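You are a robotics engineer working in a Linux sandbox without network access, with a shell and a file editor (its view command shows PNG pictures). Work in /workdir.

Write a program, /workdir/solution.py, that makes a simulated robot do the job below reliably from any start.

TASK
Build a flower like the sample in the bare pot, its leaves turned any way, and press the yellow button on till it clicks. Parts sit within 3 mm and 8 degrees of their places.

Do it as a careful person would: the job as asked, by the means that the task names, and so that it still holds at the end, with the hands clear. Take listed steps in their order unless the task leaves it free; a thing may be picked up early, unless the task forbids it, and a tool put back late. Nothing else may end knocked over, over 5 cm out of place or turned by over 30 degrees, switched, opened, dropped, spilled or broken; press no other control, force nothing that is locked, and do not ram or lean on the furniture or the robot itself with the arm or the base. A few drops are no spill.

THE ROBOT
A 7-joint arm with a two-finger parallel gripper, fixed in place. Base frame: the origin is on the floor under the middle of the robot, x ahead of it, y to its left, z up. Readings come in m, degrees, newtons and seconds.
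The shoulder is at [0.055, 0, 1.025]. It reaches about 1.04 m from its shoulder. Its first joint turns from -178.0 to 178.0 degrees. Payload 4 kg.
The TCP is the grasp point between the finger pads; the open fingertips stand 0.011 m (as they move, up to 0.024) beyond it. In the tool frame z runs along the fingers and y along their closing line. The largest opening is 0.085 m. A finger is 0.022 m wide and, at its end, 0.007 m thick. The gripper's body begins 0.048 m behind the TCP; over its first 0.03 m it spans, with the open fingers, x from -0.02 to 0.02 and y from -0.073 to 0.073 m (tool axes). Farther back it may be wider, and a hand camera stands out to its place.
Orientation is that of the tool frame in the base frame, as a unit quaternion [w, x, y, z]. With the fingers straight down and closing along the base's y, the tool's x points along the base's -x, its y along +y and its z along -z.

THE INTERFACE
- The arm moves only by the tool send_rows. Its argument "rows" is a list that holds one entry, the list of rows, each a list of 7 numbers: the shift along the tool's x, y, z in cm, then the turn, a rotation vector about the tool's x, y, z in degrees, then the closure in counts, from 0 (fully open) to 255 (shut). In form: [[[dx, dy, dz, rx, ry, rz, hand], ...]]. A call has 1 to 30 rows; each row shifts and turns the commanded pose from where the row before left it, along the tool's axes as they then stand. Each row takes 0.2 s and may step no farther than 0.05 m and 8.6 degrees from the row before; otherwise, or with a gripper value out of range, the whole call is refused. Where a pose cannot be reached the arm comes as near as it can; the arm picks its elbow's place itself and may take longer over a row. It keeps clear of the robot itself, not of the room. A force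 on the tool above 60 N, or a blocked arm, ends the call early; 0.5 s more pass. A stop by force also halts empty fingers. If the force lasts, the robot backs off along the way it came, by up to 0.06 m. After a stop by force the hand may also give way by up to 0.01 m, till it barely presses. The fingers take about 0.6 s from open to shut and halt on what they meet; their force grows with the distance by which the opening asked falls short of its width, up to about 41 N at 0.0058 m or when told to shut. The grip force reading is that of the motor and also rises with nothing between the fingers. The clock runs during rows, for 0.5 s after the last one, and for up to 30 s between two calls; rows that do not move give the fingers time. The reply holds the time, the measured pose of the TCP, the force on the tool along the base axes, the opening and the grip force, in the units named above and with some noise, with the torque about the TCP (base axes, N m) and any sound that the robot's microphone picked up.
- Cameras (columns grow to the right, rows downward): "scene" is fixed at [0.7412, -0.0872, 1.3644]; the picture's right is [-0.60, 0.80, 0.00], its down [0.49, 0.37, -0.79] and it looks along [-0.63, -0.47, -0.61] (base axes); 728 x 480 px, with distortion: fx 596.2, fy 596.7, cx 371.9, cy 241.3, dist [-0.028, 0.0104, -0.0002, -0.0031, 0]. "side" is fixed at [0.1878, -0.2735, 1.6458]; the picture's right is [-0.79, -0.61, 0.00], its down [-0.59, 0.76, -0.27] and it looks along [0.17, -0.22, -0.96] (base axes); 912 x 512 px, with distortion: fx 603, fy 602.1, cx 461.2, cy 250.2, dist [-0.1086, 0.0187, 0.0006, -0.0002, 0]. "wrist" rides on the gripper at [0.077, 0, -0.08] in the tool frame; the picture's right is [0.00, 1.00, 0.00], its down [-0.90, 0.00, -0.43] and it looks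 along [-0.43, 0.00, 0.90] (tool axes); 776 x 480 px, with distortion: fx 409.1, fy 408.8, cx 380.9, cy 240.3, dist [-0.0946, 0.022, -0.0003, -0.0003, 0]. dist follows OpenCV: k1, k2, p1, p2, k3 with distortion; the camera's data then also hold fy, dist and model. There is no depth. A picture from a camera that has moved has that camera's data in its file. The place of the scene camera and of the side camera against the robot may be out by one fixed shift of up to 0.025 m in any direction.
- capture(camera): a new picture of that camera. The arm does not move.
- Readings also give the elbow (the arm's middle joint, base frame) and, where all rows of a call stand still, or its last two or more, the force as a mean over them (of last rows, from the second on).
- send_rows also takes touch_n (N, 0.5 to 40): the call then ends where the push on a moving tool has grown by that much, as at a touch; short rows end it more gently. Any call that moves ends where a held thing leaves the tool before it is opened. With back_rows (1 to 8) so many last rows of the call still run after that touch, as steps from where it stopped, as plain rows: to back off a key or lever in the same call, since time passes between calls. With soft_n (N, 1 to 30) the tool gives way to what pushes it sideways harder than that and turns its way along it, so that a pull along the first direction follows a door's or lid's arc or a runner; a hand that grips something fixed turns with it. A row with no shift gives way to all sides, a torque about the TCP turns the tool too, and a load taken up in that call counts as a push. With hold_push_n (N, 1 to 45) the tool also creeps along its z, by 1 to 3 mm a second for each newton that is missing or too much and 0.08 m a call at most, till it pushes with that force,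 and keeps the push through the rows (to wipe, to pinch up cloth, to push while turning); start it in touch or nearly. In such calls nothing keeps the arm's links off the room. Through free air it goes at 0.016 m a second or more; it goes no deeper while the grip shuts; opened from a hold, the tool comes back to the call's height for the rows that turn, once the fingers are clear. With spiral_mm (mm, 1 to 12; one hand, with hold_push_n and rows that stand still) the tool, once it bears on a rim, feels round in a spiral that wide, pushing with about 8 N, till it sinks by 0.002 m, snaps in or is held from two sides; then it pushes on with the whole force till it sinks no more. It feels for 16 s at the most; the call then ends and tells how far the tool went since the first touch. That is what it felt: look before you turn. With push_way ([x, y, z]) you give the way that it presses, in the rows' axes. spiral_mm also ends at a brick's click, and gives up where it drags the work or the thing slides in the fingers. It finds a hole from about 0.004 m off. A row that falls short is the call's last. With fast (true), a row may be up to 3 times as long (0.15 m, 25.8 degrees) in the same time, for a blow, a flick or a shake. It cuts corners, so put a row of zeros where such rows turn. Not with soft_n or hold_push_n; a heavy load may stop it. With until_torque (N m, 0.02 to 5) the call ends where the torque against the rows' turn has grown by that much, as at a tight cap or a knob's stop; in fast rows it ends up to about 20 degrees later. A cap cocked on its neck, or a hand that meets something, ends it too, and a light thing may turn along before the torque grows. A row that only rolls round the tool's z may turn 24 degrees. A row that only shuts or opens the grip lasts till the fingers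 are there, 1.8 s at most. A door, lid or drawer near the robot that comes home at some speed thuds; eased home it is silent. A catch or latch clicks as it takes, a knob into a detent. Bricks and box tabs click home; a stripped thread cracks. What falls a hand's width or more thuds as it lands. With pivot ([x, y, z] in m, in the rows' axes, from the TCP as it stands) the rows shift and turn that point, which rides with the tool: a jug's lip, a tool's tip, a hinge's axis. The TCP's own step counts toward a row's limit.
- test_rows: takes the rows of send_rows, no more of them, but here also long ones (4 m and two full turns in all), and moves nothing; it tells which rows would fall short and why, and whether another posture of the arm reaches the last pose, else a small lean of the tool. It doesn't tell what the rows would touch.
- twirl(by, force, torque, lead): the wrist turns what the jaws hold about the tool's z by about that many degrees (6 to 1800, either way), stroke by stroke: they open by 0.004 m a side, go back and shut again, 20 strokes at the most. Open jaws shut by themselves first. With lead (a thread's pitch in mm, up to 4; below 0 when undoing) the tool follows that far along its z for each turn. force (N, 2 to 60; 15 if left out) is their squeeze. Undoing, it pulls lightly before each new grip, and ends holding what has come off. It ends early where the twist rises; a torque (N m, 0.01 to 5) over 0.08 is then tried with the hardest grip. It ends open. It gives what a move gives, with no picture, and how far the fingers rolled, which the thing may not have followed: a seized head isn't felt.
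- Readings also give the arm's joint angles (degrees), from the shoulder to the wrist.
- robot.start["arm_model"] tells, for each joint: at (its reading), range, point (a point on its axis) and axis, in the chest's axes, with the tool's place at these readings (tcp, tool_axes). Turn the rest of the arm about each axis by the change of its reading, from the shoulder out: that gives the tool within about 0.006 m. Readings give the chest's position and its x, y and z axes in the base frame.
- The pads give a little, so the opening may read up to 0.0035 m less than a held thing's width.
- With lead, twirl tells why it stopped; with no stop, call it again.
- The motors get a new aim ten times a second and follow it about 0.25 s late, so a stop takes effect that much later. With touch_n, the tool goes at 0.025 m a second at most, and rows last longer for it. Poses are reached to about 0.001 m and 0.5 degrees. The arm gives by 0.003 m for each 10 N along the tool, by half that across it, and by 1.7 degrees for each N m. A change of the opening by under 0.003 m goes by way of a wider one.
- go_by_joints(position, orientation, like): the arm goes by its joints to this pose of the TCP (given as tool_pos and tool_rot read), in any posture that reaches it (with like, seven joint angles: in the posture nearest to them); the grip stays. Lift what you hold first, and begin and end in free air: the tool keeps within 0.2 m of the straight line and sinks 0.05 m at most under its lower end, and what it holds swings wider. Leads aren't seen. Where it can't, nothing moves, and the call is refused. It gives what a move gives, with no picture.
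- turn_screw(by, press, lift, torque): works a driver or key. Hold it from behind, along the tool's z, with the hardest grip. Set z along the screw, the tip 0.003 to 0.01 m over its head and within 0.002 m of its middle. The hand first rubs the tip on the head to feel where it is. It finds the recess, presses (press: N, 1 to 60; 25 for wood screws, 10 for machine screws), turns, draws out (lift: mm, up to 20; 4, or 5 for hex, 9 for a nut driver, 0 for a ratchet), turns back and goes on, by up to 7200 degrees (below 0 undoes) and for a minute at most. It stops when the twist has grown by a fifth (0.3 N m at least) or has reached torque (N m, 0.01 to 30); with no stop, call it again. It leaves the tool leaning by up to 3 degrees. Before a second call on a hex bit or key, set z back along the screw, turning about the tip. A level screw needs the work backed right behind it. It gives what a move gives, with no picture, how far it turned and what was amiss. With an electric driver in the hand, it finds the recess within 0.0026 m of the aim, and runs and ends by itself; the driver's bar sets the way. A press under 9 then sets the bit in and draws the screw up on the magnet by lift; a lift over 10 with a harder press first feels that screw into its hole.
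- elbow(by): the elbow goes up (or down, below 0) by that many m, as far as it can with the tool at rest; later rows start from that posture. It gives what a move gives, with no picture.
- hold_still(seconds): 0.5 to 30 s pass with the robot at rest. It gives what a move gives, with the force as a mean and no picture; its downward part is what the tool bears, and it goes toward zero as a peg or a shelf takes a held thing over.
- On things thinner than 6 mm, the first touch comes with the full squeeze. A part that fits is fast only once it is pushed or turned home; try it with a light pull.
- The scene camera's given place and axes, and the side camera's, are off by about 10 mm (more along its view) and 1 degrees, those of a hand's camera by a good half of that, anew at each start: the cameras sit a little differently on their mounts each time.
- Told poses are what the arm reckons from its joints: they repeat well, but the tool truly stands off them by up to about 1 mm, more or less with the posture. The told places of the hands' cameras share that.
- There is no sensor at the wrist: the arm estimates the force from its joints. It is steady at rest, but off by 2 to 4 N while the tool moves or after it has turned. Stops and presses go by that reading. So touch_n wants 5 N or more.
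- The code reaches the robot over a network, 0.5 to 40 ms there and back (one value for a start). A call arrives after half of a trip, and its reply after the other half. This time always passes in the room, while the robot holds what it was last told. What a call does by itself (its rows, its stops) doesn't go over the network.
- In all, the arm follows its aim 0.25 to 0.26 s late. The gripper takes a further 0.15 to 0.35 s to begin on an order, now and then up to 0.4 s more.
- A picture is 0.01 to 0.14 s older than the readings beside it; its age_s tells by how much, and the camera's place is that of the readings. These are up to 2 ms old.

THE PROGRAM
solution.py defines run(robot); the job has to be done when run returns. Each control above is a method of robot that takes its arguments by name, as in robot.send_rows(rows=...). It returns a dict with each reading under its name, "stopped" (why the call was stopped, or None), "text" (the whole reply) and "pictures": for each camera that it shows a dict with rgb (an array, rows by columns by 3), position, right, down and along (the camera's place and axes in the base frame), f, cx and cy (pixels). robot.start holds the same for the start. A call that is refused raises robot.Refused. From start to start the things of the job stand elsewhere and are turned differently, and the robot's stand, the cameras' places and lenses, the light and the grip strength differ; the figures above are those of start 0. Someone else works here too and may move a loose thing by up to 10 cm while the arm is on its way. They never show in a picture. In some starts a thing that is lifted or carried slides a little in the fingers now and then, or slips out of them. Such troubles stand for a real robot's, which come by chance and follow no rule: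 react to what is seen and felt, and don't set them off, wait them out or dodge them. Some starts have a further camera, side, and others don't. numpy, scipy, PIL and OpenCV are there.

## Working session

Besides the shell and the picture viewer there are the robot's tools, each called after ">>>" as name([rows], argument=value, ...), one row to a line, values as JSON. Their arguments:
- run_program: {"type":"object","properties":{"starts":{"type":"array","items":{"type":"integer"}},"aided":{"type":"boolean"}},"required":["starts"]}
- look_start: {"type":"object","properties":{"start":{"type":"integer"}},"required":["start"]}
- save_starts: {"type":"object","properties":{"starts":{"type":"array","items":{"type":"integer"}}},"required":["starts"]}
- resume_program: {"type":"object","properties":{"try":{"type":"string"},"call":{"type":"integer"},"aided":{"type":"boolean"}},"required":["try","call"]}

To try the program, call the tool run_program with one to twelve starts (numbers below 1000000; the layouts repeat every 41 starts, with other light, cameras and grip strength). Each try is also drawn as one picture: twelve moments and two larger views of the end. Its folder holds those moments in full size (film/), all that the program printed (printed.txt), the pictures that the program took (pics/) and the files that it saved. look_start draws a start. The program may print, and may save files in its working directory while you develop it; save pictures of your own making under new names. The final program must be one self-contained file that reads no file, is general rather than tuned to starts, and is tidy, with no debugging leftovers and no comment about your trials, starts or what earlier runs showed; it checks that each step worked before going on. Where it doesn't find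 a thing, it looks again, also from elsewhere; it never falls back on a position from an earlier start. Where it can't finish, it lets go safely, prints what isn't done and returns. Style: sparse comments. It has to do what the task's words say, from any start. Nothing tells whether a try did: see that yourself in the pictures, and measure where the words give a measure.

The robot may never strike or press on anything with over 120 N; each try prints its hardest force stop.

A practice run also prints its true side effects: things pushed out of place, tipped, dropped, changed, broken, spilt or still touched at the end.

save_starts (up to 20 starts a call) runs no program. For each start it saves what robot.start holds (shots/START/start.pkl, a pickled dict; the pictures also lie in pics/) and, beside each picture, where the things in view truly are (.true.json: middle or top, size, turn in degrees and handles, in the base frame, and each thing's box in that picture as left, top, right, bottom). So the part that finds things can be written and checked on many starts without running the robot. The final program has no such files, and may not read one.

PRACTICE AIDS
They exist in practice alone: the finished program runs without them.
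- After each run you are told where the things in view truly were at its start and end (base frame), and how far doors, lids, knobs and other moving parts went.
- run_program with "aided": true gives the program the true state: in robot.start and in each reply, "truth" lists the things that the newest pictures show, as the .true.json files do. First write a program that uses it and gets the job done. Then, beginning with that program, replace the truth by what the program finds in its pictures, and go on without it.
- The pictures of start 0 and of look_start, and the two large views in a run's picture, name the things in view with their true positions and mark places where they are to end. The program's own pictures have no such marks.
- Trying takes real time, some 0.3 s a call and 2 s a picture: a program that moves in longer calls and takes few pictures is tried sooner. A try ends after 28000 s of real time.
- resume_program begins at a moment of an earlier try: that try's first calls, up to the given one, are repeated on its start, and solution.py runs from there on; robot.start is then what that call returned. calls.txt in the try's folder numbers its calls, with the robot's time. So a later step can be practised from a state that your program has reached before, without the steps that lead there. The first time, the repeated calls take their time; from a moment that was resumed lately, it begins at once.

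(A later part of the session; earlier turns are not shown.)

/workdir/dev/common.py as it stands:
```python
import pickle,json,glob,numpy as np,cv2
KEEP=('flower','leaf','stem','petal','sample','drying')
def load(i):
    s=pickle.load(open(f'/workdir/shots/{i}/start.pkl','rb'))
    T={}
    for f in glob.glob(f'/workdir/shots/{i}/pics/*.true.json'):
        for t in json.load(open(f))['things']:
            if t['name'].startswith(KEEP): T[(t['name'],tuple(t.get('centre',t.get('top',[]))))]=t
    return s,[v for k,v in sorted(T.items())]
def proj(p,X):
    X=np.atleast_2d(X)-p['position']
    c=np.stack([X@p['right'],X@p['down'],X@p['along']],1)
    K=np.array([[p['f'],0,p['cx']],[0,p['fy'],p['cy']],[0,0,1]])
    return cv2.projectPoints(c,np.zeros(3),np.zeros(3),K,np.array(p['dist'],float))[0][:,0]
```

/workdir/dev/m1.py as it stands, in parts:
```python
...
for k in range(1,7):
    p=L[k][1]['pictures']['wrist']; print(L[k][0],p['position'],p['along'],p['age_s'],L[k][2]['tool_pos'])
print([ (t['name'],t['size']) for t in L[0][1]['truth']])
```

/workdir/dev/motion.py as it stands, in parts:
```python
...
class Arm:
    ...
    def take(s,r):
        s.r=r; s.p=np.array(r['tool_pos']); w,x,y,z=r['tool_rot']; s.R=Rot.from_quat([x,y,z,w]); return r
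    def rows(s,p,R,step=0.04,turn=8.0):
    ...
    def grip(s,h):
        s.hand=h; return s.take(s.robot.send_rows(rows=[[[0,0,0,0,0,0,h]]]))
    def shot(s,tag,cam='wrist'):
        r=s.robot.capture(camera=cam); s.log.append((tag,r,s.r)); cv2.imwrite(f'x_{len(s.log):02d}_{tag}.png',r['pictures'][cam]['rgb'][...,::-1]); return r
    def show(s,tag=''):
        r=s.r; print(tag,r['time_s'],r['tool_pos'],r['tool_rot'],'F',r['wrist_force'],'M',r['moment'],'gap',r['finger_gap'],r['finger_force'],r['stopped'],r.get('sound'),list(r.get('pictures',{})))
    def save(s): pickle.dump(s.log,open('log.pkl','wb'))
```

View /workdir/view/a.png

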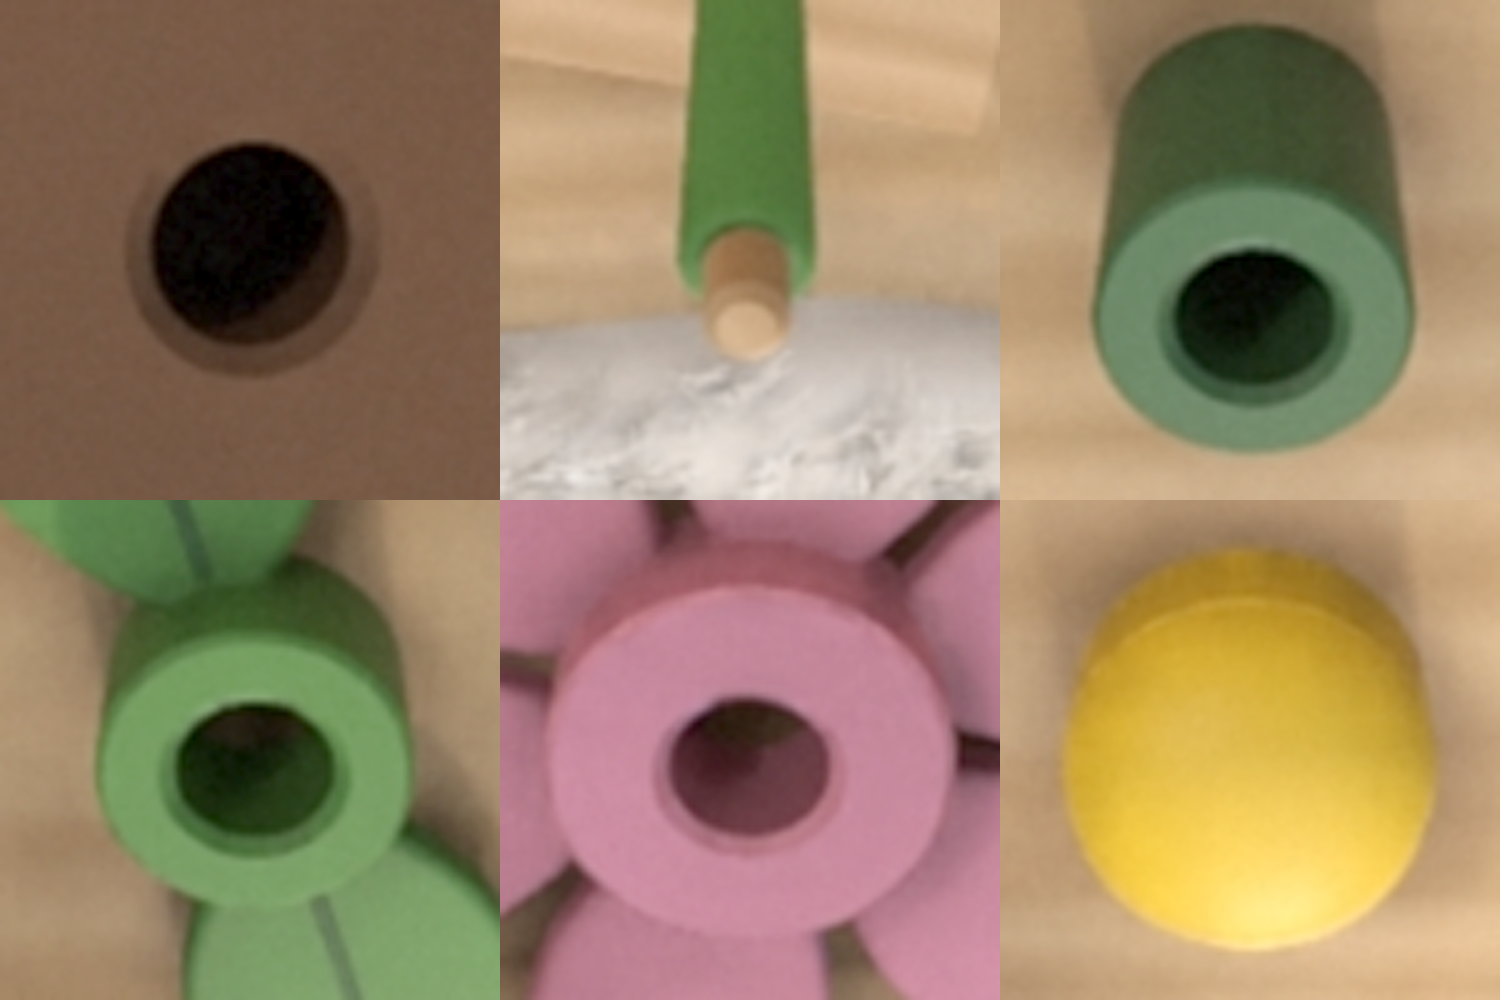

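```bash
cd /workdir; cat dev/motion.py > solution.py; cat >> solution.py <<'E'
def run(robot):
    a=Arm(robot)
    c=robot.start['pictures']['scene']; print(c['position'],c['along'])
    for k in range(3):
        a.take(robot.send_rows(rows=[[[0,0,0,0,0,0,0]]])); a.show('z')
    for k in range(4):
        a.take(robot.send_rows(rows=[[[0.03,0,0,0,0,0,0]]])); a.show('x.3')
    for k in range(2):
        a.take(robot.send_rows(rows=[[[4,0,0,0,0,0,0]]*3])); a.show('x')
        a.take(robot.send_rows(rows=[[[0,0,0,0,0,0,0]]])); a.show('z')
        a.take(robot.send_rows(rows=[[[-4,0,0,0,0,0,0]]*3])); a.show('-x')
        a.take(robot.send_rows(rows=[[[0,0,0,0,0,0,0]]])); a.show('z')
    P=c['position']+0.55*c['along']+0.11*c['down']
    a.grip(165)
    for x,y in ((c['right'],-c['along']),(c['along'],c['right'])):
        z=np.cross(x,y)
        if z@c['down']<0: y=-y; z=-z
        R=Rot.from_matrix(np.stack([x,y,z],1)); q=R.as_quat()
        try:
            a.take(robot.go_by_joints(position=list(P),orientation=[q[3],*q[:3]])); a.show('j')
            a.shot('hand','scene')
        except robot.Refused as e: print(e)
    a.save()
E
```

```text
(no output)
```

>>> run_program(starts=[6], aided=true)

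```text
start 6: the program ran to its end; ended at 24 s after 20 calls; force stops 0; side effects: none; picture: runs/007_start6/film.png
truly, at the start (base frame, m): flower pot middle [0.49, -0.385, 0.788], turned -83.0 degrees; flower stem middle [0.504, -0.19, 0.833], turned -81.0 degrees; stem bead middle [0.502, -0.468, 0.773], turned 9.0 degrees; leaf pair middle [0.442, -0.092, 0.766], turned 18.0 degrees; stem bead middle [0.364, -0.467, 0.773], turned -175.0 degrees; leaf pair middle [0.348, -0.357, 0.766], turned -175.0 degrees; petal ring middle [0.375, -0.614, 0.766], turned -26.0 degrees; flower button middle [0.373, -0.178, 0.769], turned 114.0 degrees; drying block middle [0.504, -0.19, 0.774], turned -81.0 degrees; flat paintbrush middle [0.628, -0.297, 0.772], turned 0.0 degrees; water pot middle [0.693, -0.066, 0.8], turned 180.0 degrees; clay heart middle [0.694, -0.216, 0.774], turned 180.0 degrees; grape middle [0.767, 0.016, 0.807], turned 180.0 degrees; grape middle [0.754, 0.033, 0.799], turned 180.0 degrees; clay flower middle [0.749, -0.319, 0.789], turned 180.0 degrees
truly, at the end (base frame, m): flower pot middle [0.49, -0.385, 0.788], turned -83.0 degrees; flower stem middle [0.504, -0.19, 0.833], turned -81.0 degrees; stem bead middle [0.502, -0.468, 0.773], turned 9.0 degrees; leaf pair middle [0.442, -0.092, 0.766], turned 18.0 degrees; stem bead middle [0.364, -0.467, 0.773], turned -175.0 degrees; leaf pair middle [0.348, -0.357, 0.766], turned -175.0 degrees; petal ring middle [0.375, -0.614, 0.766], turned -26.0 degrees; flower button middle [0.373, -0.178, 0.769], turned 114.0 degrees; silver bottle flip lid middle [0.82, -0.33, 0.872], turned to -0.0 degrees (shut 0.0, open 150.0); paint cap middle [0.821, -0.331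, 0.861], turned 180.0 degrees; clay heart middle [0.694, -0.216, 0.774], turned 180.0 degrees; flat paintbrush middle [0.628, -0.297, 0.772], turned 0.0 degrees; clay flower middle [0.749, -0.319, 0.789], turned 180.0 degrees; silver paint bottle middle [0.821, -0.331, 0.819], turned 180.0 degrees; stone taupe bottle flip lid middle [0.887, -0.252, 0.872], turned to -0.0 degrees (shut 0.0, open 150.0); paint cap middle [0.888, -0.252, 0.861], turned 180.0 degrees
truly, parts that move: silver bottle flip lid turns from 0 (shut) to 150 (open) degrees: -0 at the start, -0 to -0 on the way, -0 at the end; stone taupe bottle flip lid turns from 0 (shut) to 150 (open) degrees: -0 at the start, -0 to -0 on the way, -0 at the end
[ 0.9797 -0.1889  1.4776] [-0.6922 -0.1867 -0.6971]
z 1.3 [0.4349, -0.1501, 1.0546] [0.0, 0.0, 1.0, -0.001] F [0.2, -0.3, 0.1] M [0.05, -0.06, 0.05] gap 0.085 0.2 None None []
z 2.0 [0.4349, -0.1501, 1.0546] [0.0, 0.0, 1.0, -0.001] F [0.3, -0.3, 0.0] M [0.04, -0.04, 0.02] gap 0.085 0.0 None None []
z 2.7 [0.4349, -0.1501, 1.0546] [0.0, 0.0, 1.0, -0.001] F [0.1, -0.4, 0.0] M [0.07, -0.04, -0.01] gap 0.085 0.1 None None []
x.3 3.5 [0.4349, -0.1501, 1.0546] [0.0, 0.0, 1.0, -0.001] F [0.1, -0.2, -0.1] M [0.02, -0.04, 0.03] gap 0.085 0.1 None None []
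x.3 4.2 [0.4349, -0.1501, 1.0546] [0.0, 0.0, 1.0, -0.001] F [0.1, -0.2, 0.0] M [0.01, -0.04, 0.02] gap 0.085 0.1 None None []
x.3 4.9 [0.4337, -0.1502, 1.0547] [0.001, 0.0, 1.0, -0.001] F [1.1, 0.7, 0.2] M [-0.13, 0.21, -0.12] gap 0.085 0.0 None None []
x.3 5.6 [0.4337, -0.1502, 1.0547] [0.0, 0.0, 1.0, -0.001] F [0.8, 0.9, 0.1] M [-0.11, 0.11, -0.1] gap 0.085 0.0 None None []
x 6.9 [0.3128, -0.1497, 1.0549] [0.002, 0.0, 1.0, -0.001] F [0.2, -0.4, 1.0] M [0.09, 0.13, -0.12] gap 0.085 0.1 None None []
z 7.6 [0.3133, -0.1497, 1.0549] [0.001, 0.0, 1.0, -0.001] F [0.1, -0.5, 1.0] M [0.14, 0.02, -0.05] gap 0.085 0.0 None None []
-x 8.8 [0.4336, -0.1499, 1.0547] [-0.002, 0.0, 1.0, -0.001] F [-2.4, 0.0, -0.7] M [-0.2, -0.41, -0.19] gap 0.085 0.0 None None []
z 9.5 [0.4338, -0.15, 1.0546] [0.001, 0.0, 1.0, -0.001] F [-2.1, -0.9, -0.5] M [0.11, -0.26, -0.18] gap 0.085 0.1 None None []
x 10.8 [0.3133, -0.1499, 1.0545] [0.002, 0.0, 1.0, -0.001] F [1.7, 1.4, 1.1] M [-0.18, 0.39, -0.14] gap 0.085 0.1 None None []
z 11.5 [0.3135, -0.1499, 1.0544] [0.0, 0.0, 1.0, -0.001] F [1.1, 1.7, 1.3] M [-0.31, 0.32, -0.09] gap 0.085 0.1 None None []
-x 12.8 [0.4338, -0.1503, 1.0542] [-0.001, 0.0, 1.0, -0.001] F [0.0, -1.1, -0.6] M [0.15, 0.11, 0.01] gap 0.085 0.1 None None []
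z 13.5 [0.4333, -0.1502, 1.0543] [0.001, 0.0, 1.0, -0.001] F [0.5, -0.5, -0.9] M [0.1, 0.14, -0.02] gap 0.085 0.1 None None []
j 19.4 [0.6729, -0.2723, 1.0151] [0.229, 0.563, 0.736, 0.298] F [3.3, 2.0, 3.6] M [-0.24, 0.98, -0.07] gap 0.0304 0.0 None None []
j 23.8 [0.6728, -0.2713, 1.0155] [0.373, -0.122, 0.918, 0.05] F [-0.1, -3.0, 1.2] M [0.47, -0.02, -0.05] gap 0.0304 0.2 None None []
```

```bash
cd /workdir; cat > dev/m2.py <<'E'
import sys;sys.path.insert(0,'dev')
from common import *
from scipy.spatial.transform import Rotation as Rot
L=pickle.load(open('runs/007_start6/log.pkl','rb'))
out=[]
for k,(tag,r,s) in enumerate(L):
    p=r['pictures']['scene']; w,x,y,z=s['tool_rot']; R=Rot.from_quat([x,y,z,w]); P=np.array(s['tool_pos'])
    a=np.arange(-.13,.13,.00033); b=np.arange(-.26,.05,.00033)
    A,B=np.meshgrid(a,b); X=np.zeros(A.shape+(3,)); X[...,k]=A; X[...,2]=B
    uv=proj(p,P+R.apply(X.reshape(-1,3))).reshape(A.shape+(2,)).astype(np.float32)
    im=cv2.remap(p['rgb'],uv[...,0],uv[...,1],cv2.INTER_CUBIC); im=(255*(im/255.)**0.6).astype(np.uint8)
    for v in np.arange(-.12,.13,.02):
        u=int((v+.13)/.00033); cv2.line(im,(u,0),(u,2000),(0,255,255),1); cv2.putText(im,f'{v*100:.0f}',(u,12),0,.45,(255,0,0))
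    for v in np.arange(-.24,.05,.02):
        u=int((v+.26)/.00033); cv2.line(im,(0,u),(2000,u),(0,255,255),1); cv2.putText(im,f'{v*100:.0f}',(0,u),0,.45,(255,0,0))
    out.append(im)
cv2.imwrite('view/a.png',np.hstack(out)[...,::-1])
E
python3 dev/m2.py
```

```text
(no output)
```

View /workdir/view/a.png

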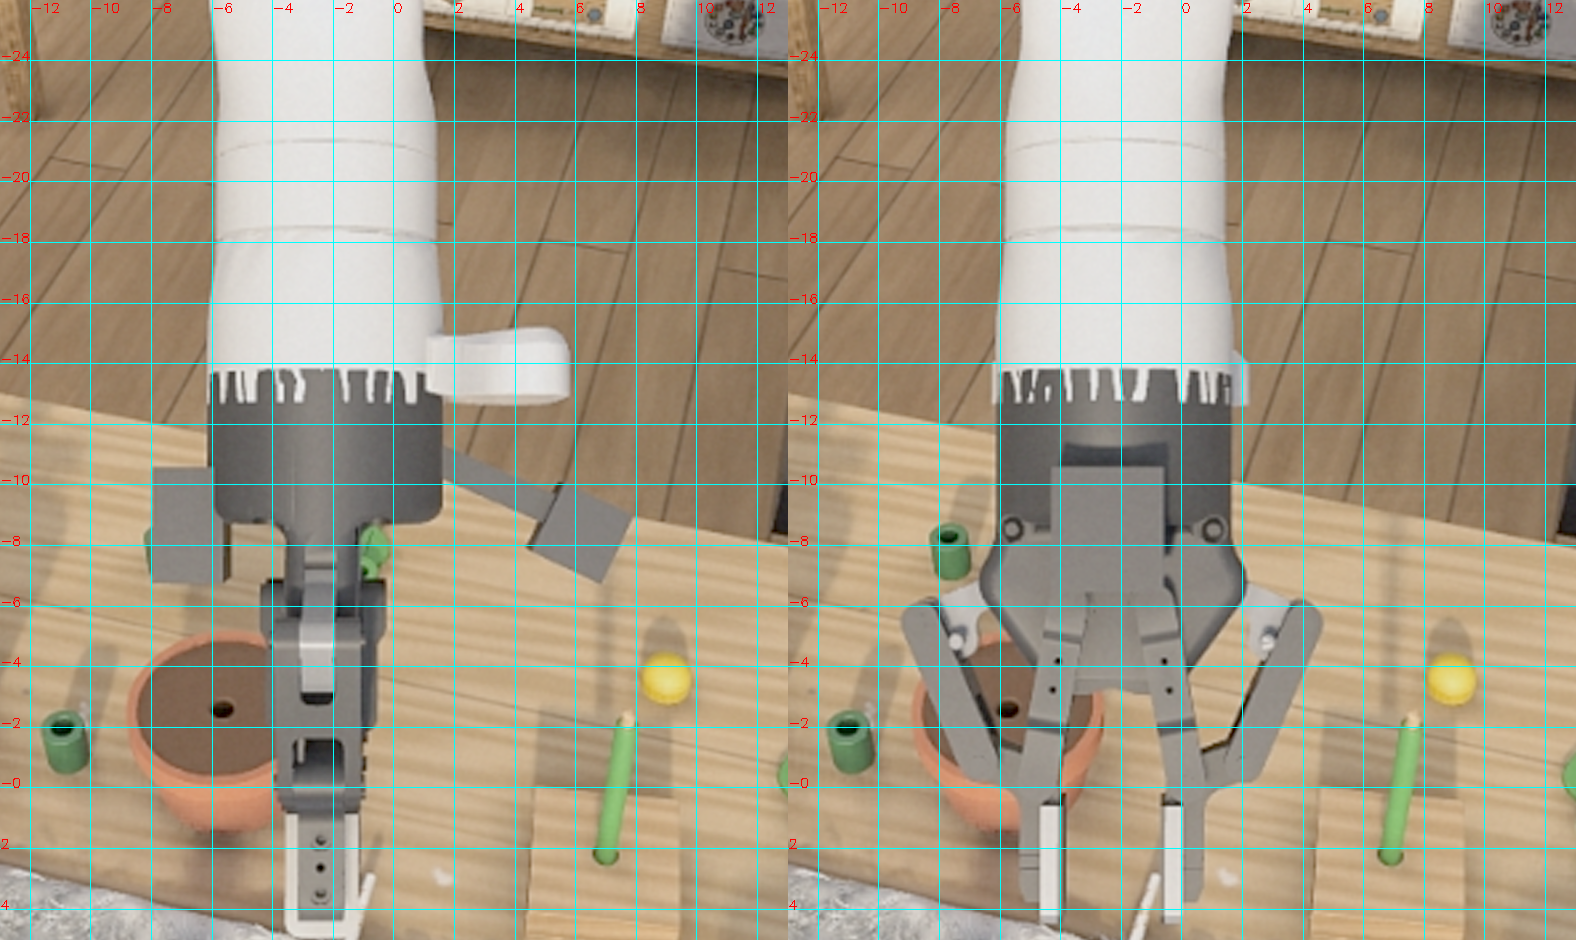

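```bash
cd /workdir; cat > dev/motion.py <<'E'
import numpy as np, cv2, pickle
from scipy.spatial.transform import Rotation as Rot
def down(yaw, tilt=0.0):
    return Rot.from_euler('z', yaw, degrees=True)*Rot.from_quat([0,1,0,0])*Rot.from_euler('y', tilt, degrees=True)
def counts(gap): return int(np.clip(255*(1-gap/0.0853),0,255))
class Arm:
    def __init__(s, robot):
        s.robot=robot; s.hand=0; s.take(robot.start); s.sync(); s.log=[]; s.truth={}
        s.T=robot.start.get('truth')
    def sync(s): s.cp,s.cR=s.p.copy(),s.R
    def take(s,r):
        s.r=r; s.p=np.array(r['tool_pos']); w,x,y,z=r['tool_rot']; s.R=Rot.from_quat([x,y,z,w])
        extra=set(r)-{'stopped','time_s','tool_pos','tool_rot','wrist_force','moment','finger_gap','finger_force','joint angles','elbow',"joints allow a turn about the tool's z of",'chest position','chest axes','text','pictures','truth','arm_model'}
        if extra: print('   EXTRA',{k:r[k] for k in extra})
        return r
    def rows(s,p,R,step=0.04,turn=8.0):
        d=np.array(p)-s.cp; rv=(s.cR.inv()*R).as_rotvec()
        n=int(max(1,np.ceil(np.linalg.norm(d)/step),np.ceil(np.degrees(np.linalg.norm(rv))/turn)))
        return [[*map(float,(s.cR*Rot.from_rotvec(rv*k/n)).inv().apply(d/n)*100),*map(float,np.degrees(rv/n)),s.hand] for k in range(n)]
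    def go(s,p,R=None,step=0.04,still=0,**kw):
        R=s.cR if R is None else R
        rows=s.rows(p,R,step)+[[0,0,0,0,0,0,s.hand]]*still
        for k in range(0,len(rows),30):
            s.take(s.robot.send_rows(rows=[rows[k:k+30]],**kw))
            if s.r['stopped']: s.sync(); return s.r
        s.cp,s.cR=np.array(p,float),R
        return s.r
    def z(s,z,**kw): return s.go([s.cp[0],s.cp[1],z],**kw)
    def grip(s,h):
        s.hand=h; return s.take(s.robot.send_rows(rows=[[[0,0,0,0,0,0,h]]]))
    def shot(s,tag,cam='wrist'):
        r=s.robot.capture(camera=cam); s.log.append((tag,r,s.r)); s.T=r.get('truth'); cv2.imwrite(f'x_{len(s.log):02d}_{tag}.png',r['pictures'][cam]['rgb'][...,::-1]); return r
    def show(s,tag=''):
        r=s.r; print(tag,r['time_s'],r['tool_pos'],'e',np.round((s.p-s.cp)*1000,1),'F',r['wrist_force'],'gap',r['finger_gap'],r['finger_force'],r['stopped'] or '')
    def save(s): pickle.dump(s.log,open('log.pkl','wb'))
E
cat dev/motion.py > solution.py; cat >> solution.py <<'E'
def run(robot):
    try:
        a=Arm(robot); work(a,robot)
    finally: a.save()
def work(a,robot):
    T0=list(a.T)
    def g(n,T=None): return [t for t in (T or a.T) if t['name']==n]
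    def near(n,c): return min(g(n),key=lambda t:np.linalg.norm(np.array(t['centre'])[:2]-c[:2]))
    def brief(n,c): t=near(n,c); print('     true',n,t['centre'],t['tilt'],t['foot_top_z'])
    def pick(t,tip,opening,yaw):
        c=np.array(t['centre']); a.z(0.99); a.hand=counts(opening); a.go([c[0],c[1],0.99],down(yaw))
        a.z(t['foot_top_z'][1]+0.045); a.shot('pre'); c=np.array(near(t['name'],c)['centre'])
        a.go([c[0],c[1],a.cp[2]]); a.z(tip+0.024,step=0.015,touch_n=10); a.show('down'); a.grip(255); a.show('shut'); a.shot('shut')
        a.z(a.cp[2]+0.03,step=0.01); a.show('lift'); a.z(0.99); a.shot('held'); brief(t['name'],c)
    pot=np.array(g('flower pot')[0]['centre'])
    def place(n,bottom,z0,z1,yaw,touch=10):
        nonlocal pot
        a.go([pot[0],pot[1],0.99],down(yaw)); a.shot('over'); pot=np.array(near('flower pot',pot)['centre'])
        a.go([pot[0],pot[1],z0+bottom+0.005]); a.show('hover'); a.shot('hover'); brief(n,pot)
        for z in np.linspace(z0,z1,4)[1:]:
            a.z(z+bottom,step=0.005,touch_n=touch); a.show(f'ins {a.p[2]-bottom:.4f}')
            if a.r['stopped']: break
        a.shot('in'); brief(n,pot)
    def release(n):
        a.grip(counts(0.045)); a.show('open'); a.z(0.99); a.shot('after'); brief(n,pot)
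    Y=-90
    pick(g('flower stem',T0)[0],0.898-0.045,0.045,Y)
    place('flower stem',0.024+0.085,0.816,0.775,Y)
    a.z(a.cp[2]-0.006,step=0.002,touch_n=15); a.show('push')
    release('flower stem')
    top=near('flower stem',pot)['foot_top_z'][1]
    beads=g('stem bead',T0); leaves=g('leaf pair',T0)
    seat=0.816
    for t,h,tip in ((beads[0],.026,.014),(leaves[0],.013,.002),(beads[1],.026,.014),(leaves[1],.013,.002),(g('petal ring',T0)[0],.013,.007)):
        yaw=Y
        if t['name']=='leaf pair': yaw=(t['yaw']+180)%180-180
        pick(t,0.76+tip,0.045,yaw)
        bottom=0.024+tip
        place(t['name'],bottom,top,max(seat-0.004,top-0.045-bottom),Y)
        release(t['name']); seat+=h
    pick(g('flower button',T0)[0],0.762,0.045,Y)
    place('flower button',0.026,top,seat-0.005,Y)
    for k in range(3):
        a.z(a.cp[2]-0.004,step=0.002,touch_n=10); a.show('push')
    release('flower button')
    a.shot('end','scene')
E
```

```text
(no output)
```

>>> run_program(starts=[6], aided=true)

```text
start 6: the program ran to its end; ended at 142 s after 159 calls; force stops 0; side effects: none; picture: runs/008_start6/film.png
truly, at the start (base frame, m): flower pot middle [0.49, -0.385, 0.788], turned -83.0 degrees; flower stem middle [0.504, -0.19, 0.833], turned -81.0 degrees; stem bead middle [0.502, -0.468, 0.773], turned 9.0 degrees; leaf pair middle [0.442, -0.092, 0.766], turned 18.0 degrees; stem bead middle [0.364, -0.467, 0.773], turned -175.0 degrees; leaf pair middle [0.348, -0.357, 0.766], turned -175.0 degrees; petal ring middle [0.375, -0.614, 0.766], turned -26.0 degrees; flower button middle [0.373, -0.178, 0.769], turned 114.0 degrees; drying block middle [0.504, -0.19, 0.774], turned -81.0 degrees; flat paintbrush middle [0.628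, -0.297, 0.772], turned 0.0 degrees; water pot middle [0.693, -0.066, 0.8], turned 180.0 degrees; clay heart middle [0.694, -0.216, 0.774], turned 180.0 degrees; grape middle [0.767, 0.016, 0.807], turned 180.0 degrees; grape middle [0.754, 0.033, 0.799], turned 180.0 degrees; clay flower middle [0.749, -0.319, 0.789], turned 180.0 degrees
truly, at the end (base frame, m): flower pot middle [0.483, -0.388, 0.788], turned -85.0 degrees; flower stem middle [0.506, -0.282, 0.765], turned -35.0 degrees; stem bead middle [0.502, -0.468, 0.773], turned 9.0 degrees; leaf pair middle [0.442, -0.092, 0.766], turned 18.0 degrees; stem bead middle [0.364, -0.467, 0.773], turned -175.0 degrees; leaf pair middle [0.348, -0.357, 0.766], turned -175.0 degrees; petal ring middle [0.375, -0.614, 0.766], turned -26.0 degrees; flower button middle [0.373, -0.178, 0.769], turned 114.0 degrees; drying block middle [0.495, -0.192, 0.774], turned -81.0 degrees; flat paintbrush middle [0.628, -0.297, 0.772], turned 0.0 degrees; sample flower middle [0.509, -0.556, 0.843], turned -101.0 degrees; clay heart middle [0.694, -0.216, 0.774], turned 180.0 degrees; clay flower middle [0.749, -0.319, 0.789], turned 180.0 degrees; silver bottle flip lid middle [0.82, -0.33, 0.872], turned to -0.0 degrees (shut 0.0, open 150.0); paint cap middle [0.821, -0.331, 0.861], turned 180.0 degrees; water pot middle [0.693, -0.066, 0.8], turned 180.0 degrees
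truly, parts that move: silver bottle flip lid turns from 0 (shut) to 150 (open) degrees: -0 at the start, -0 to -0 on the way, -0 at the end; raw sienna bottle flip lid turns from 0 (shut) to 150 (open) degrees: 0 at the start, 0 to 0 on the way, 0 at the end
 F [-0.8, 0.5, -0.1] gap 0.0 27.3 
   EXTRA {'mean force': [0.09, -0.01, -0.08]}
ins 0.8870 116.7 [0.4664, -0.3479, 0.918] e [-16.6  40.1  -3. ] F [-0.1, 0.0, -0.1] gap 0.0 27.2 
   EXTRA {'mean force': [-0.05, 0.04, 0.01]}
ins 0.8870 117.4 [0.4664, -0.3479, 0.918] e [-16.6  40.1  -3. ] F [-0.1, 0.1, 0.0] gap 0.0 26.9 
     true petal ring [0.375, -0.614, 0.766] 0 [0.76, 0.773]
   EXTRA {'mean force': [0.2, 0.18, -0.22]}
open 118.8 [0.4665, -0.3478, 0.918] e [-16.5  40.2  -3. ] F [0.1, 0.3, -0.2] gap 0.0449 0.0 
     true petal ring [0.375, -0.614, 0.766] 0 [0.76, 0.773]
   EXTRA {'mean force': [0.43, -0.25, -2.76]}
   EXTRA {'mean force': [-1.52, 0.3, -1.01]}
   EXTRA {'stopped in row 3': "the force on the tool changed by as much as was asked; the commanded pose now lies on the row's line, as far along as the tool got"}
down 126.7 [0.3425, -0.1502, 0.7827] e [0. 0. 0.] F [1.7, -0.6, 1.8] gap 0.0449 0.1 stopped in row 3: the force on the tool changed by as much as was asked; the commanded pose now lies on the row's line, as far along as the tool got
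   EXTRA {'mean force': [0.33, -0.78, 3.15]}
shut 128.2 [0.3421, -0.1509, 0.7842] e [-0.4 -0.7  1.5] F [-0.2, -0.8, 6.0] gap 0.0 34.7 
lift 129.6 [0.3425, -0.1507, 0.8129] e [ 0.  -0.5  0.2] F [1.8, 0.0, -2.1] gap 0.0 34.5 
     true flower button [0.373, -0.178, 0.769] 0 [0.76, 0.778]
   EXTRA {'out of reach, approached as far as the arm can': 'row 6 (row 6: joint 6, 7 at its end (1 is at the shoulder); short by 0.031 m and 1.0 degrees)'}
hover 134.0 [0.447, -0.3283, 0.921] e [-36.   59.7   0. ] F [1.8, -1.6, 0.1] gap 0.0 35.0 
     true flower button [0.373, -0.178, 0.769] 0 [0.76, 0.778]
ins 0.8943 134.8 [0.4474, -0.3287, 0.9203] e [-35.6  59.3   0.3] F [-0.2, 0.6, 0.0] gap 0.0 35.3 
ins 0.8982 135.5 [0.4474, -0.3287, 0.9242] e [-35.6  59.3   0.2] F [-0.3, 0.2, -1.9] gap 0.0 35.8 
ins 0.9020 136.3 [0.4473, -0.3286, 0.928] e [-35.7  59.4   0. ] F [-0.2, -0.2, 0.2] gap 0.0 34.8 
     true flower button [0.373, -0.178, 0.769] 0 [0.76, 0.778]
push 137.4 [0.4474, -0.3288, 0.9245] e [-35.6  59.2   0.5] F [-0.1, 0.0, 2.1] gap 0.0 35.6 
push 138.6 [0.4474, -0.329, 0.9201] e [-35.6  59.    0.1] F [-0.3, 0.8, 0.1] gap 0.0 34.4 
push 139.7 [0.4475, -0.3288, 0.9162] e [-35.5  59.2   0.2] F [0.7, 0.2, 0.2] gap 0.0 34.8 
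   EXTRA {'mean force': [0.71, -0.15, -0.07]}
open 141.0 [0.4474, -0.3288, 0.9163] e [-35.6  59.2   0.3] F [0.8, -0.3, -0.2] gap 0.0449 0.1 
     true flower button [0.373, -0.178, 0.769] 0 [0.76, 0.778]
```

```bash
cd /workdir; grep -v "mean force" runs/008_start6/printed.txt | head -30 | cut -c1-260
```

```text
   EXTRA {'out of reach, approached as far as the arm can': 'row 11 (row 11: joint 6, 7 at its end (1 is at the shoulder); short by 0.006 m and 6.0 degrees)'}
down 8.8 [0.4929, -0.1841, 0.8764] e [-11.1   5.9  -0.6] F [-2.3, -1.0, 0.8] gap 0.0452 0.1 
shut 10.6 [0.4933, -0.1841, 0.8766] e [-10.7   5.9  -0.4] F [-2.9, -1.0, 0.1] gap 0.0101 44.4 
lift 12.0 [0.4931, -0.184, 0.9069] e [-10.9   6.   -0.1] F [-2.1, -0.1, -3.3] gap 0.0101 43.9 
     true flower stem [0.495, -0.192, 0.947] 0 [0.882, 1.012]
   EXTRA {'out of reach, approached as far as the arm can': 'row 3 (row 3: joint 6, 7 at its end (1 is at the shoulder); short by 0.02 m and 0.0 degrees)'}
hover 15.7 [0.5066, -0.2815, 0.9294] e [ 16.6 103.5  -0.6] F [-1.5, -1.4, 0.2] gap 0.0101 43.8 
     true flower stem [0.509, -0.289, 0.886] 0 [0.821, 0.951]
ins 0.8016 17.0 [0.5067, -0.281, 0.9106] e [ 16.7 104.   -0.7] F [1.3, -0.2, 0.6] gap 0.0101 43.6 
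ins 0.7872 18.2 [0.5069, -0.2811, 0.8962] e [ 16.9 103.9  -1.5] F [-1.0, -1.4, 0.3] gap 0.0101 43.8 
ins 0.7742 19.3 [0.5077, -0.2814, 0.8832] e [ 17.7 103.6  -0.8] F [-0.2, 0.6, -0.9] gap 0.0101 43.3 
     true flower stem [0.51, -0.289, 0.84] 0 [0.775, 0.905]
push 20.7 [0.5069, -0.281, 0.8766] e [ 16.9 104.   -1.4] F [1.0, 0.7, -0.5] gap 0.0101 43.9 
open 22.0 [0.5069, -0.281, 0.8767] e [ 16.9 104.   -1.3] F [0.7, 0.7, -0.7] gap 0.0452 0.0 
     true flower stem [0.509, -0.289, 0.825] 0 [0.76, 0.89]
   EXTRA {'out of reach, approached as far as the arm can': 'row 1 (row 1: joint 6, 7 at its end (1 is at the shoulder); short by 0.019 m and 0.0 degrees)'}
   EXTRA {'stopped in row 2': "the force on the tool changed by as much as was asked; the commanded pose now lies on the row's line, as far along as the tool got"}
down 27.9 [0.5124, -0.2933, 0.8423] e [0. 0. 0.] F [-0.7, -0.3, 3.3] gap 0.0456 0.0 stopped in row 2: the force on the tool changed by as much as was asked; the commanded pose now lies on the row's line, as far along as the tool got
shut 29.8 [0.5121, -0.2936, 0.8424] e [-0.3 -0.3  0.1] F [-0.1, -1.4, 3.9] gap 0.0097 44.2 
lift 31.2 [0.5118, -0.2926, 0.8712] e [-0.6  0.7 -1.1] F [0.2, -0.2, -0.2] gap 0.0097 44.1 
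     true stem bead [0.502, -0.468, 0.773] 0 [0.76, 0.786]
   EXTRA {'out of reach, approached as far as the arm can': 'row 1 (row 1: joint 6, 7 at its end (1 is at the shoulder); short by 0.029 m and 5.0 degrees)'}
hover 34.8 [0.5121, -0.2956, 0.9304] e [22.1 89.4 -2.6] F [0.1, -1.0, -1.2] gap 0.0097 44.5 
     true stem bead [0.502, -0.468, 0.773] 0 [0.76, 0.786]
ins 0.8628 37.6 [0.513, -0.2963, 0.9008] e [23.  88.7 -1.2] F [1.0, 0.8, 1.7] gap 0.0097 43.6 
ins 0.8362 39.3 [0.5131, -0.2966, 0.8742] e [23.1 88.4 -1.8] F [0.0, -1.1, 0.7] gap 0.0097 44.3 
ins 0.8105 41.0 [0.514, -0.2976, 0.8485] e [24.  87.4 -1.5] F [-1.9, 0.6, -1.8] gap 0.0097 44.0 
     true stem bead [0.502, -0.468, 0.773] 0 [0.76, 0.786]
open 42.2 [0.514, -0.2977, 0.8487] e [24.  87.3 -1.3] F [-1.8, 0.5, -2.1] gap 0.0452 0.0 
     true stem bead [0.502, -0.468, 0.773] 0 [0.76, 0.786]
```

```bash
cd /workdir; python3 - <<'E'
s=open('dev/motion.py').read()
i=s.index('    def rows('); j=s.index('    def z(')
s=s[:i]+'''    def rows(s,p,R,step=0.04,turn=8.0):
        d=np.array(p)-s.cp; Q=R*s.cR.inv(); q=Q.as_quat()
        spin=np.degrees(2*np.arctan2(q[2],q[3]))
        b=lambda v:np.degrees(np.arctan2(v[1],v[0]-0.055))
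        j=s.r['joint angles'][6]+spin-((b(p)-b(s.cp)+180)%360-180)
        spin+=((j+180)%360-180)-j
        rest=(Rot.from_euler('z',-spin,degrees=True)*Q).as_rotvec()
        n=int(max(1,np.ceil(np.linalg.norm(d)/step),np.ceil((abs(spin)+np.degrees(np.linalg.norm(rest)))/turn)))
        Rs=[Rot.from_euler('z',spin*k/n,degrees=True)*Rot.from_rotvec(rest*k/n)*s.cR for k in range(n+1)]
        return [[*map(float,A.inv().apply(d/n)*100),*map(float,(A.inv()*B).as_rotvec(degrees=True)),s.hand] for A,B in zip(Rs,Rs[1:])]
    def go(s,p,R=None,step=0.04,still=0,**kw):
        R=s.cR if R is None else R; p=np.array(p,float)
        rows=s.rows(p,R,step)+[[0,0,0,0,0,0,s.hand]]*still
        for k in range(0,len(rows),30):
            s.take(s.robot.send_rows(rows=[rows[k:k+30]],**kw))
            if 'out of reach' in s.r['text']: raise RuntimeError(s.r['text'])
            if s.r['stopped']:
                d=p-s.cp; s.cp=s.cp+d*np.clip((s.p-s.cp)@d/(d@d+1e-12),0,1); return s.r
        s.cp,s.cR=p,R
        return s.r
'''+s[j:]
s=s.replace("'truth','arm_model'}","'truth','arm_model','mean force'}\n        extra={k for k in extra if not k.startswith('stopped in')}").replace("r['stopped'] or '')","(r['stopped'] or '')[:70])")
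open('dev/motion.py','w').write(s)
t=open('solution.py').read(); t=t[t.index('def run(robot)'):]
t=t.replace("Y=-90","Y=90").replace("yaw=(t['yaw']+180)%180-180","yaw=(t['yaw']-60)%180+60")
open('dev/exp2.py','w').write(t)
E
cat dev/motion.py dev/exp2.py > solution.py
```

```text
(no output)
```

>>> run_program(starts=[6], aided=true)

```text
start 6: the program ran to its end; ended at 144 s after 152 calls; force stops 0; side effects: none; picture: runs/009_start6/film.png
truly, at the start (base frame, m): flower pot middle [0.49, -0.385, 0.788], turned -83.0 degrees; flower stem middle [0.504, -0.19, 0.833], turned -81.0 degrees; stem bead middle [0.502, -0.468, 0.773], turned 9.0 degrees; leaf pair middle [0.442, -0.092, 0.766], turned 18.0 degrees; stem bead middle [0.364, -0.467, 0.773], turned -175.0 degrees; leaf pair middle [0.348, -0.357, 0.766], turned -175.0 degrees; petal ring middle [0.375, -0.614, 0.766], turned -26.0 degrees; flower button middle [0.373, -0.178, 0.769], turned 114.0 degrees; drying block middle [0.504, -0.19, 0.774], turned -81.0 degrees; flat paintbrush middle [0.628, -0.297, 0.772], turned 0.0 degrees; water pot middle [0.693, -0.066, 0.8], turned 180.0 degrees; clay heart middle [0.694, -0.216, 0.774], turned 180.0 degrees; grape middle [0.767, 0.016, 0.807], turned 180.0 degrees; grape middle [0.754, 0.033, 0.799], turned 180.0 degrees; clay flower middle [0.749, -0.319, 0.789], turned 180.0 degrees
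truly, at the end (base frame, m): flower pot middle [0.494, -0.384, 0.788], turned -83.0 degrees; flower stem middle [0.494, -0.384, 0.851], turned -76.0 degrees; stem bead middle [0.502, -0.468, 0.773], turned 9.0 degrees; leaf pair middle [0.494, -0.384, 0.822], turned -80.0 degrees; stem bead middle [0.364, -0.467, 0.773], turned -175.0 degrees; leaf pair middle [0.517, -0.38, 0.822], turned 101.0 degrees; petal ring middle [0.375, -0.614, 0.766], turned -26.0 degrees; flower button middle [0.435, -0.388, 0.769], turned 154.0 degrees; sample flower middle [0.509, -0.556, 0.843], turned -101.0 degrees; flat paintbrush middle [0.628, -0.297, 0.772], turned 0.0 degrees; drying block middle [0.504, -0.19, 0.774], turned -81.0 degrees; clay heart middle [0.694, -0.216, 0.774], turned 180.0 degrees; clay flower middle [0.749, -0.319, 0.789], turned 180.0 degrees; silver bottle flip lid middle [0.82, -0.33, 0.872], turned to -0.0 degrees (shut 0.0, open 150.0); paint cap middle [0.821, -0.331, 0.861], turned 180.0 degrees; silver paint bottle middle [0.821, -0.331, 0.819], turned 180.0 degrees
truly, parts that move: silver bottle flip lid turns from 0 (shut) to 150 (open) degrees: -0 at the start, -0 to -0 on the way, -0 at the end; raw sienna bottle flip lid turns from 0 (shut) to 150 (open) degrees: 0 at the start, 0 to 0 on the way, 0 at the end
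pair [0.49, -0.385, 0.822] 0 [0.816, 0.829]
open 99.8 [0.4906, -0.3842, 0.9442] e [ 0.6  0.8 -0.2] F [-0.7, -2.2, 0.8] gap 0.0452 0.1 
     true leaf pair [0.489, -0.385, 0.822] 0 [0.816, 0.829]
down 107.4 [0.3788, -0.6203, 0.8006] e [ 3.8 -6.3  9.6] F [1.2, -1.6, 1.5] gap 0.0449 0.0 
shut 108.8 [0.3786, -0.6203, 0.8007] e [ 3.6 -6.3  9.7] F [1.5, -1.2, 0.9] gap 0.0 35.6 
lift 110.1 [0.3773, -0.6189, 0.831] e [ 2.3 -4.9 10. ] F [0.1, -1.7, -1.6] gap 0.0 35.8 
     true petal ring [0.375, -0.614, 0.766] 0 [0.76, 0.773]
hover 114.6 [0.491, -0.3842, 0.9527] e [1.  0.8 0.7] F [-0.4, 0.0, -0.5] gap 0.0 35.0 
     true petal ring [0.375, -0.614, 0.766] 0 [0.76, 0.773]
ins 0.9075 115.8 [0.4914, -0.3844, 0.9385] e [1.4 0.6 0.2] F [-0.4, 1.4, 4.2] gap 0.0 34.9 
ins 0.9056 117.0 [0.4921, -0.3842, 0.9366] e [ 2.1  0.8 -0. ] F [1.0, -0.8, -2.7] gap 0.0 35.3 stopped in row 2: the force on the tool changed by as much as was aske
     true petal ring [0.375, -0.614, 0.766] 0 [0.76, 0.773]
open 118.4 [0.4917, -0.3851, 0.939] e [ 1.7 -0.1  2.4] F [2.3, -1.0, 0.9] gap 0.0452 0.0 
     true petal ring [0.375, -0.614, 0.766] 0 [0.76, 0.773]
down 126.4 [0.3779, -0.1858, 0.7829] e [ 4.9 -7.8 -3.1] F [0.7, -0.3, 1.7] gap 0.0449 0.7 stopped in row 3: the force on the tool changed by as much as was aske
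shut 127.9 [0.3786, -0.1856, 0.785] e [ 5.6 -7.6 -1. ] F [-1.8, -0.6, 5.9] gap 0.0254 44.1 
lift 129.3 [0.3778, -0.1839, 0.8126] e [ 4.8 -5.9 -3.4] F [0.0, -0.1, -2.1] gap 0.0254 44.0 
     true flower button [0.373, -0.167, 0.971] 1 [0.961, 0.98]
hover 133.9 [0.4944, -0.3827, 0.9578] e [ 0.4  1.3 10.8] F [2.0, -0.3, 0.1] gap 0.0254 43.6 
     true flower button [0.494, -0.376, 0.942] 1 [0.933, 0.951]
ins 0.9218 134.9 [0.4942, -0.3833, 0.9478] e [ 0.2  0.7 10.5] F [-0.1, 0.3, 0.1] gap 0.0254 43.8 
ins 0.9175 135.6 [0.4943, -0.3832, 0.9435] e [ 0.3  0.8 10.8] F [-0.4, -0.5, -0.1] gap 0.0254 43.6 
ins 0.9145 136.3 [0.4949, -0.3839, 0.9405] e [ 0.9  0.1 12.5] F [-0.8, -0.6, 2.9] gap 0.0254 43.7 
     true flower button [0.495, -0.377, 0.925] 1 [0.916, 0.934]
push 137.5 [0.4956, -0.3846, 0.9403] e [ 1.6 -0.6 16.3] F [0.4, 0.0, 6.9] gap 0.0254 44.0 
push 138.7 [0.4962, -0.3856, 0.9399] e [ 2.2 -1.6 19.9] F [-0.3, 0.7, 12.4] gap 0.0254 44.1 
push 139.8 [0.4964, -0.3856, 0.9389] e [ 2.4 -1.6 22.9] F [0.4, -0.1, 16.1] gap 0.0254 43.8 
open 142.1 [0.4962, -0.3855, 0.9394] e [ 2.2 -1.5 23.4] F [0.3, -1.3, -0.4] gap 0.0449 0.1 
     true flower button [0.435, -0.388, 0.769] 180 [0.76, 0.778]
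```

```bash
cd /workdir; head -48 runs/009_start6/printed.txt | cut -c1-150
```

```text
down 8.8 [0.504, -0.1901, 0.8772] e [ 0.  -0.1  0.2] F [-2.8, -1.1, 1.2] gap 0.0452 0.1 
shut 10.6 [0.5039, -0.1894, 0.8778] e [-0.1  0.6  0.8] F [-2.8, -1.2, 0.4] gap 0.0101 43.9 
lift 12.0 [0.5042, -0.1898, 0.9074] e [0.2 0.2 0.4] F [-2.8, -0.2, -3.0] gap 0.0101 43.7 
     true flower stem [0.504, -0.19, 0.946] 0 [0.881, 1.011]
hover 16.0 [0.4901, -0.3843, 0.9301] e [0.1 0.7 0.1] F [-1.9, -1.0, 0.7] gap 0.0101 44.2 
     true flower stem [0.49, -0.385, 0.885] 0 [0.82, 0.95]
ins 0.8019 17.4 [0.49, -0.3849, 0.9109] e [ 0.   0.1 -0.4] F [0.0, -0.3, -0.5] gap 0.0101 43.9 
ins 0.7888 18.6 [0.4904, -0.3848, 0.8978] e [0.4 0.2 0.1] F [0.1, -1.3, 0.4] gap 0.0101 43.7 
ins 0.7869 19.9 [0.4908, -0.3853, 0.8959] e [ 0.8 -0.3 -0. ] F [0.3, 0.9, -1.4] gap 0.0101 43.7 stopped in row 3: the force on the tool changed by as 
     true flower stem [0.49, -0.386, 0.851] 1 [0.786, 0.916]
push 21.2 [0.4908, -0.385, 0.8957] e [0.8 0.  5.8] F [-1.3, 0.5, 8.9] gap 0.0101 43.5 
open 23.0 [0.4907, -0.3848, 0.8958] e [0.7 0.2 5.9] F [0.1, -0.1, -0.8] gap 0.0452 0.1 
     true flower stem [0.49, -0.384, 0.851] 0 [0.786, 0.916]
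down 29.6 [0.5046, -0.473, 0.8381] e [ 2.6 -5.   7.1] F [-0.1, -0.5, 1.2] gap 0.0452 0.1 stopped in row 2: the force on the tool changed by as much as
shut 30.9 [0.5046, -0.4735, 0.838] e [ 2.6 -5.5  7. ] F [0.8, -1.0, 3.5] gap 0.0 32.9 
lift 32.3 [0.5045, -0.4722, 0.8679] e [ 2.5 -4.2  6.9] F [-0.5, -0.1, -1.6] gap 0.0 33.1 
     true stem bead [0.502, -0.468, 0.773] 0 [0.76, 0.786]
hover 35.8 [0.4897, -0.3832, 0.9594] e [-0.3  1.8  0.4] F [-0.4, -0.9, 2.0] gap 0.0 32.9 
     true stem bead [0.502, -0.468, 0.773] 0 [0.76, 0.786]
ins 0.9022 37.9 [0.4911, -0.3853, 0.9402] e [ 1.1 -0.3 -0. ] F [0.4, 1.0, 0.6] gap 0.0 32.5 stopped in row 7: the force on the tool changed by as much
     true stem bead [0.502, -0.468, 0.773] 0 [0.76, 0.786]
open 39.1 [0.4909, -0.3846, 0.9393] e [ 0.9  0.4 -0.9] F [0.4, 0.9, -1.1] gap 0.0456 0.1 
     true stem bead [0.502, -0.468, 0.773] 0 [0.76, 0.786]
down 48.1 [0.4474, -0.0989, 0.7833] e [ 5.4 -6.9 -2.7] F [-0.6, -0.4, 1.3] gap 0.0456 0.0 stopped in row 3: the force on the tool changed by as much a
shut 49.2 [0.4481, -0.0992, 0.7851] e [ 6.1 -7.2 -0.9] F [-1.0, 0.8, 4.0] gap 0.0211 44.1 
lift 50.6 [0.4471, -0.0977, 0.813] e [ 5.1 -5.7 -3. ] F [0.8, 1.7, -0.6] gap 0.0211 43.4 
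     true leaf pair [0.44, -0.09, 0.969] 2 [0.962, 0.976]
hover 56.5 [0.4899, -0.3836, 0.9615] e [-0.1  1.4 14.5] F [-1.0, 0.0, 1.7] gap 0.0207 43.8 
     true leaf pair [0.49, -0.381, 0.945] 4 [0.936, 0.954]
ins 0.9057 58.3 [0.4901, -0.3847, 0.9317] e [ 0.1  0.3 13.4] F [1.3, 2.4, -0.6] gap 0.0207 44.2 
ins 0.9052 59.6 [0.4915, -0.3866, 0.9312] e [ 1.5 -1.6 12.9] F [0.4, -1.2, 0.3] gap 0.0207 44.2 stopped in row 4: the force on the tool changed by as 
     true leaf pair [0.492, -0.384, 0.915] 4 [0.905, 0.924]
open 61.0 [0.4906, -0.3853, 0.9302] e [ 0.6 -0.3 11.9] F [0.9, -1.5, -0.7] gap 0.0449 0.1 
     true leaf pair [0.491, -0.384, 0.822] 0 [0.816, 0.829]
down 68.0 [0.367, -0.4729, 0.8113] e [ 3.  -5.9 13.3] F [-1.3, -2.4, 3.4] gap 0.0449 0.0 
shut 69.4 [0.367, -0.4729, 0.8113] e [ 3.  -5.9 13.3] F [-1.3, -2.1, 3.5] gap 0.0 34.5 
lift 70.8 [0.3668, -0.4709, 0.8412] e [ 2.8 -3.9 13.2] F [-0.2, -2.2, -0.2] gap 0.0 34.2 
     true stem bead [0.364, -0.467, 0.773] 0 [0.76, 0.786]
hover 74.8 [0.4893, -0.3822, 0.9708] e [-0.7  2.8 11.8] F [0.2, -1.2, 1.2] gap 0.0 34.3 
     true stem bead [0.502, -0.468, 0.773] 0 [0.76, 0.786]
ins 0.9064 76.6 [0.4902, -0.3843, 0.9444] e [ 0.2  0.7 12.1] F [-1.0, 0.8, 1.9] gap 0.0 34.8 
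ins 0.9021 78.0 [0.4912, -0.3854, 0.9401] e [ 1.2 -0.4  7.8] F [-0.1, -0.4, 0.9] gap 0.0 34.2 stopped in row 5: the force on the tool changed by as mu
     true stem bead [0.502, -0.468, 0.773] 0 [0.76, 0.786]
open 79.4 [0.4905, -0.3844, 0.9389] e [0.5 0.6 6.6] F [-0.7, -1.4, -1.2] gap 0.0449 0.1 
     true stem bead [0.502, -0.468, 0.773] 0 [0.76, 0.786]
down 88.2 [0.3523, -0.3638, 0.7882] e [ 4.3 -6.8  2.2] F [0.8, -0.2, 1.4] gap 0.0449 0.0 
shut 90.0 [0.3522, -0.3636, 0.7883] e [ 4.2 -6.6  2.3] F [0.7, 0.0, 1.0] gap 0.0211 43.9 
lift 91.4 [0.3513, -0.3627, 0.8187] e [ 3.3 -5.7  2.7] F [-0.5, -0.5, 1.0] gap 0.0211 43.9 
```

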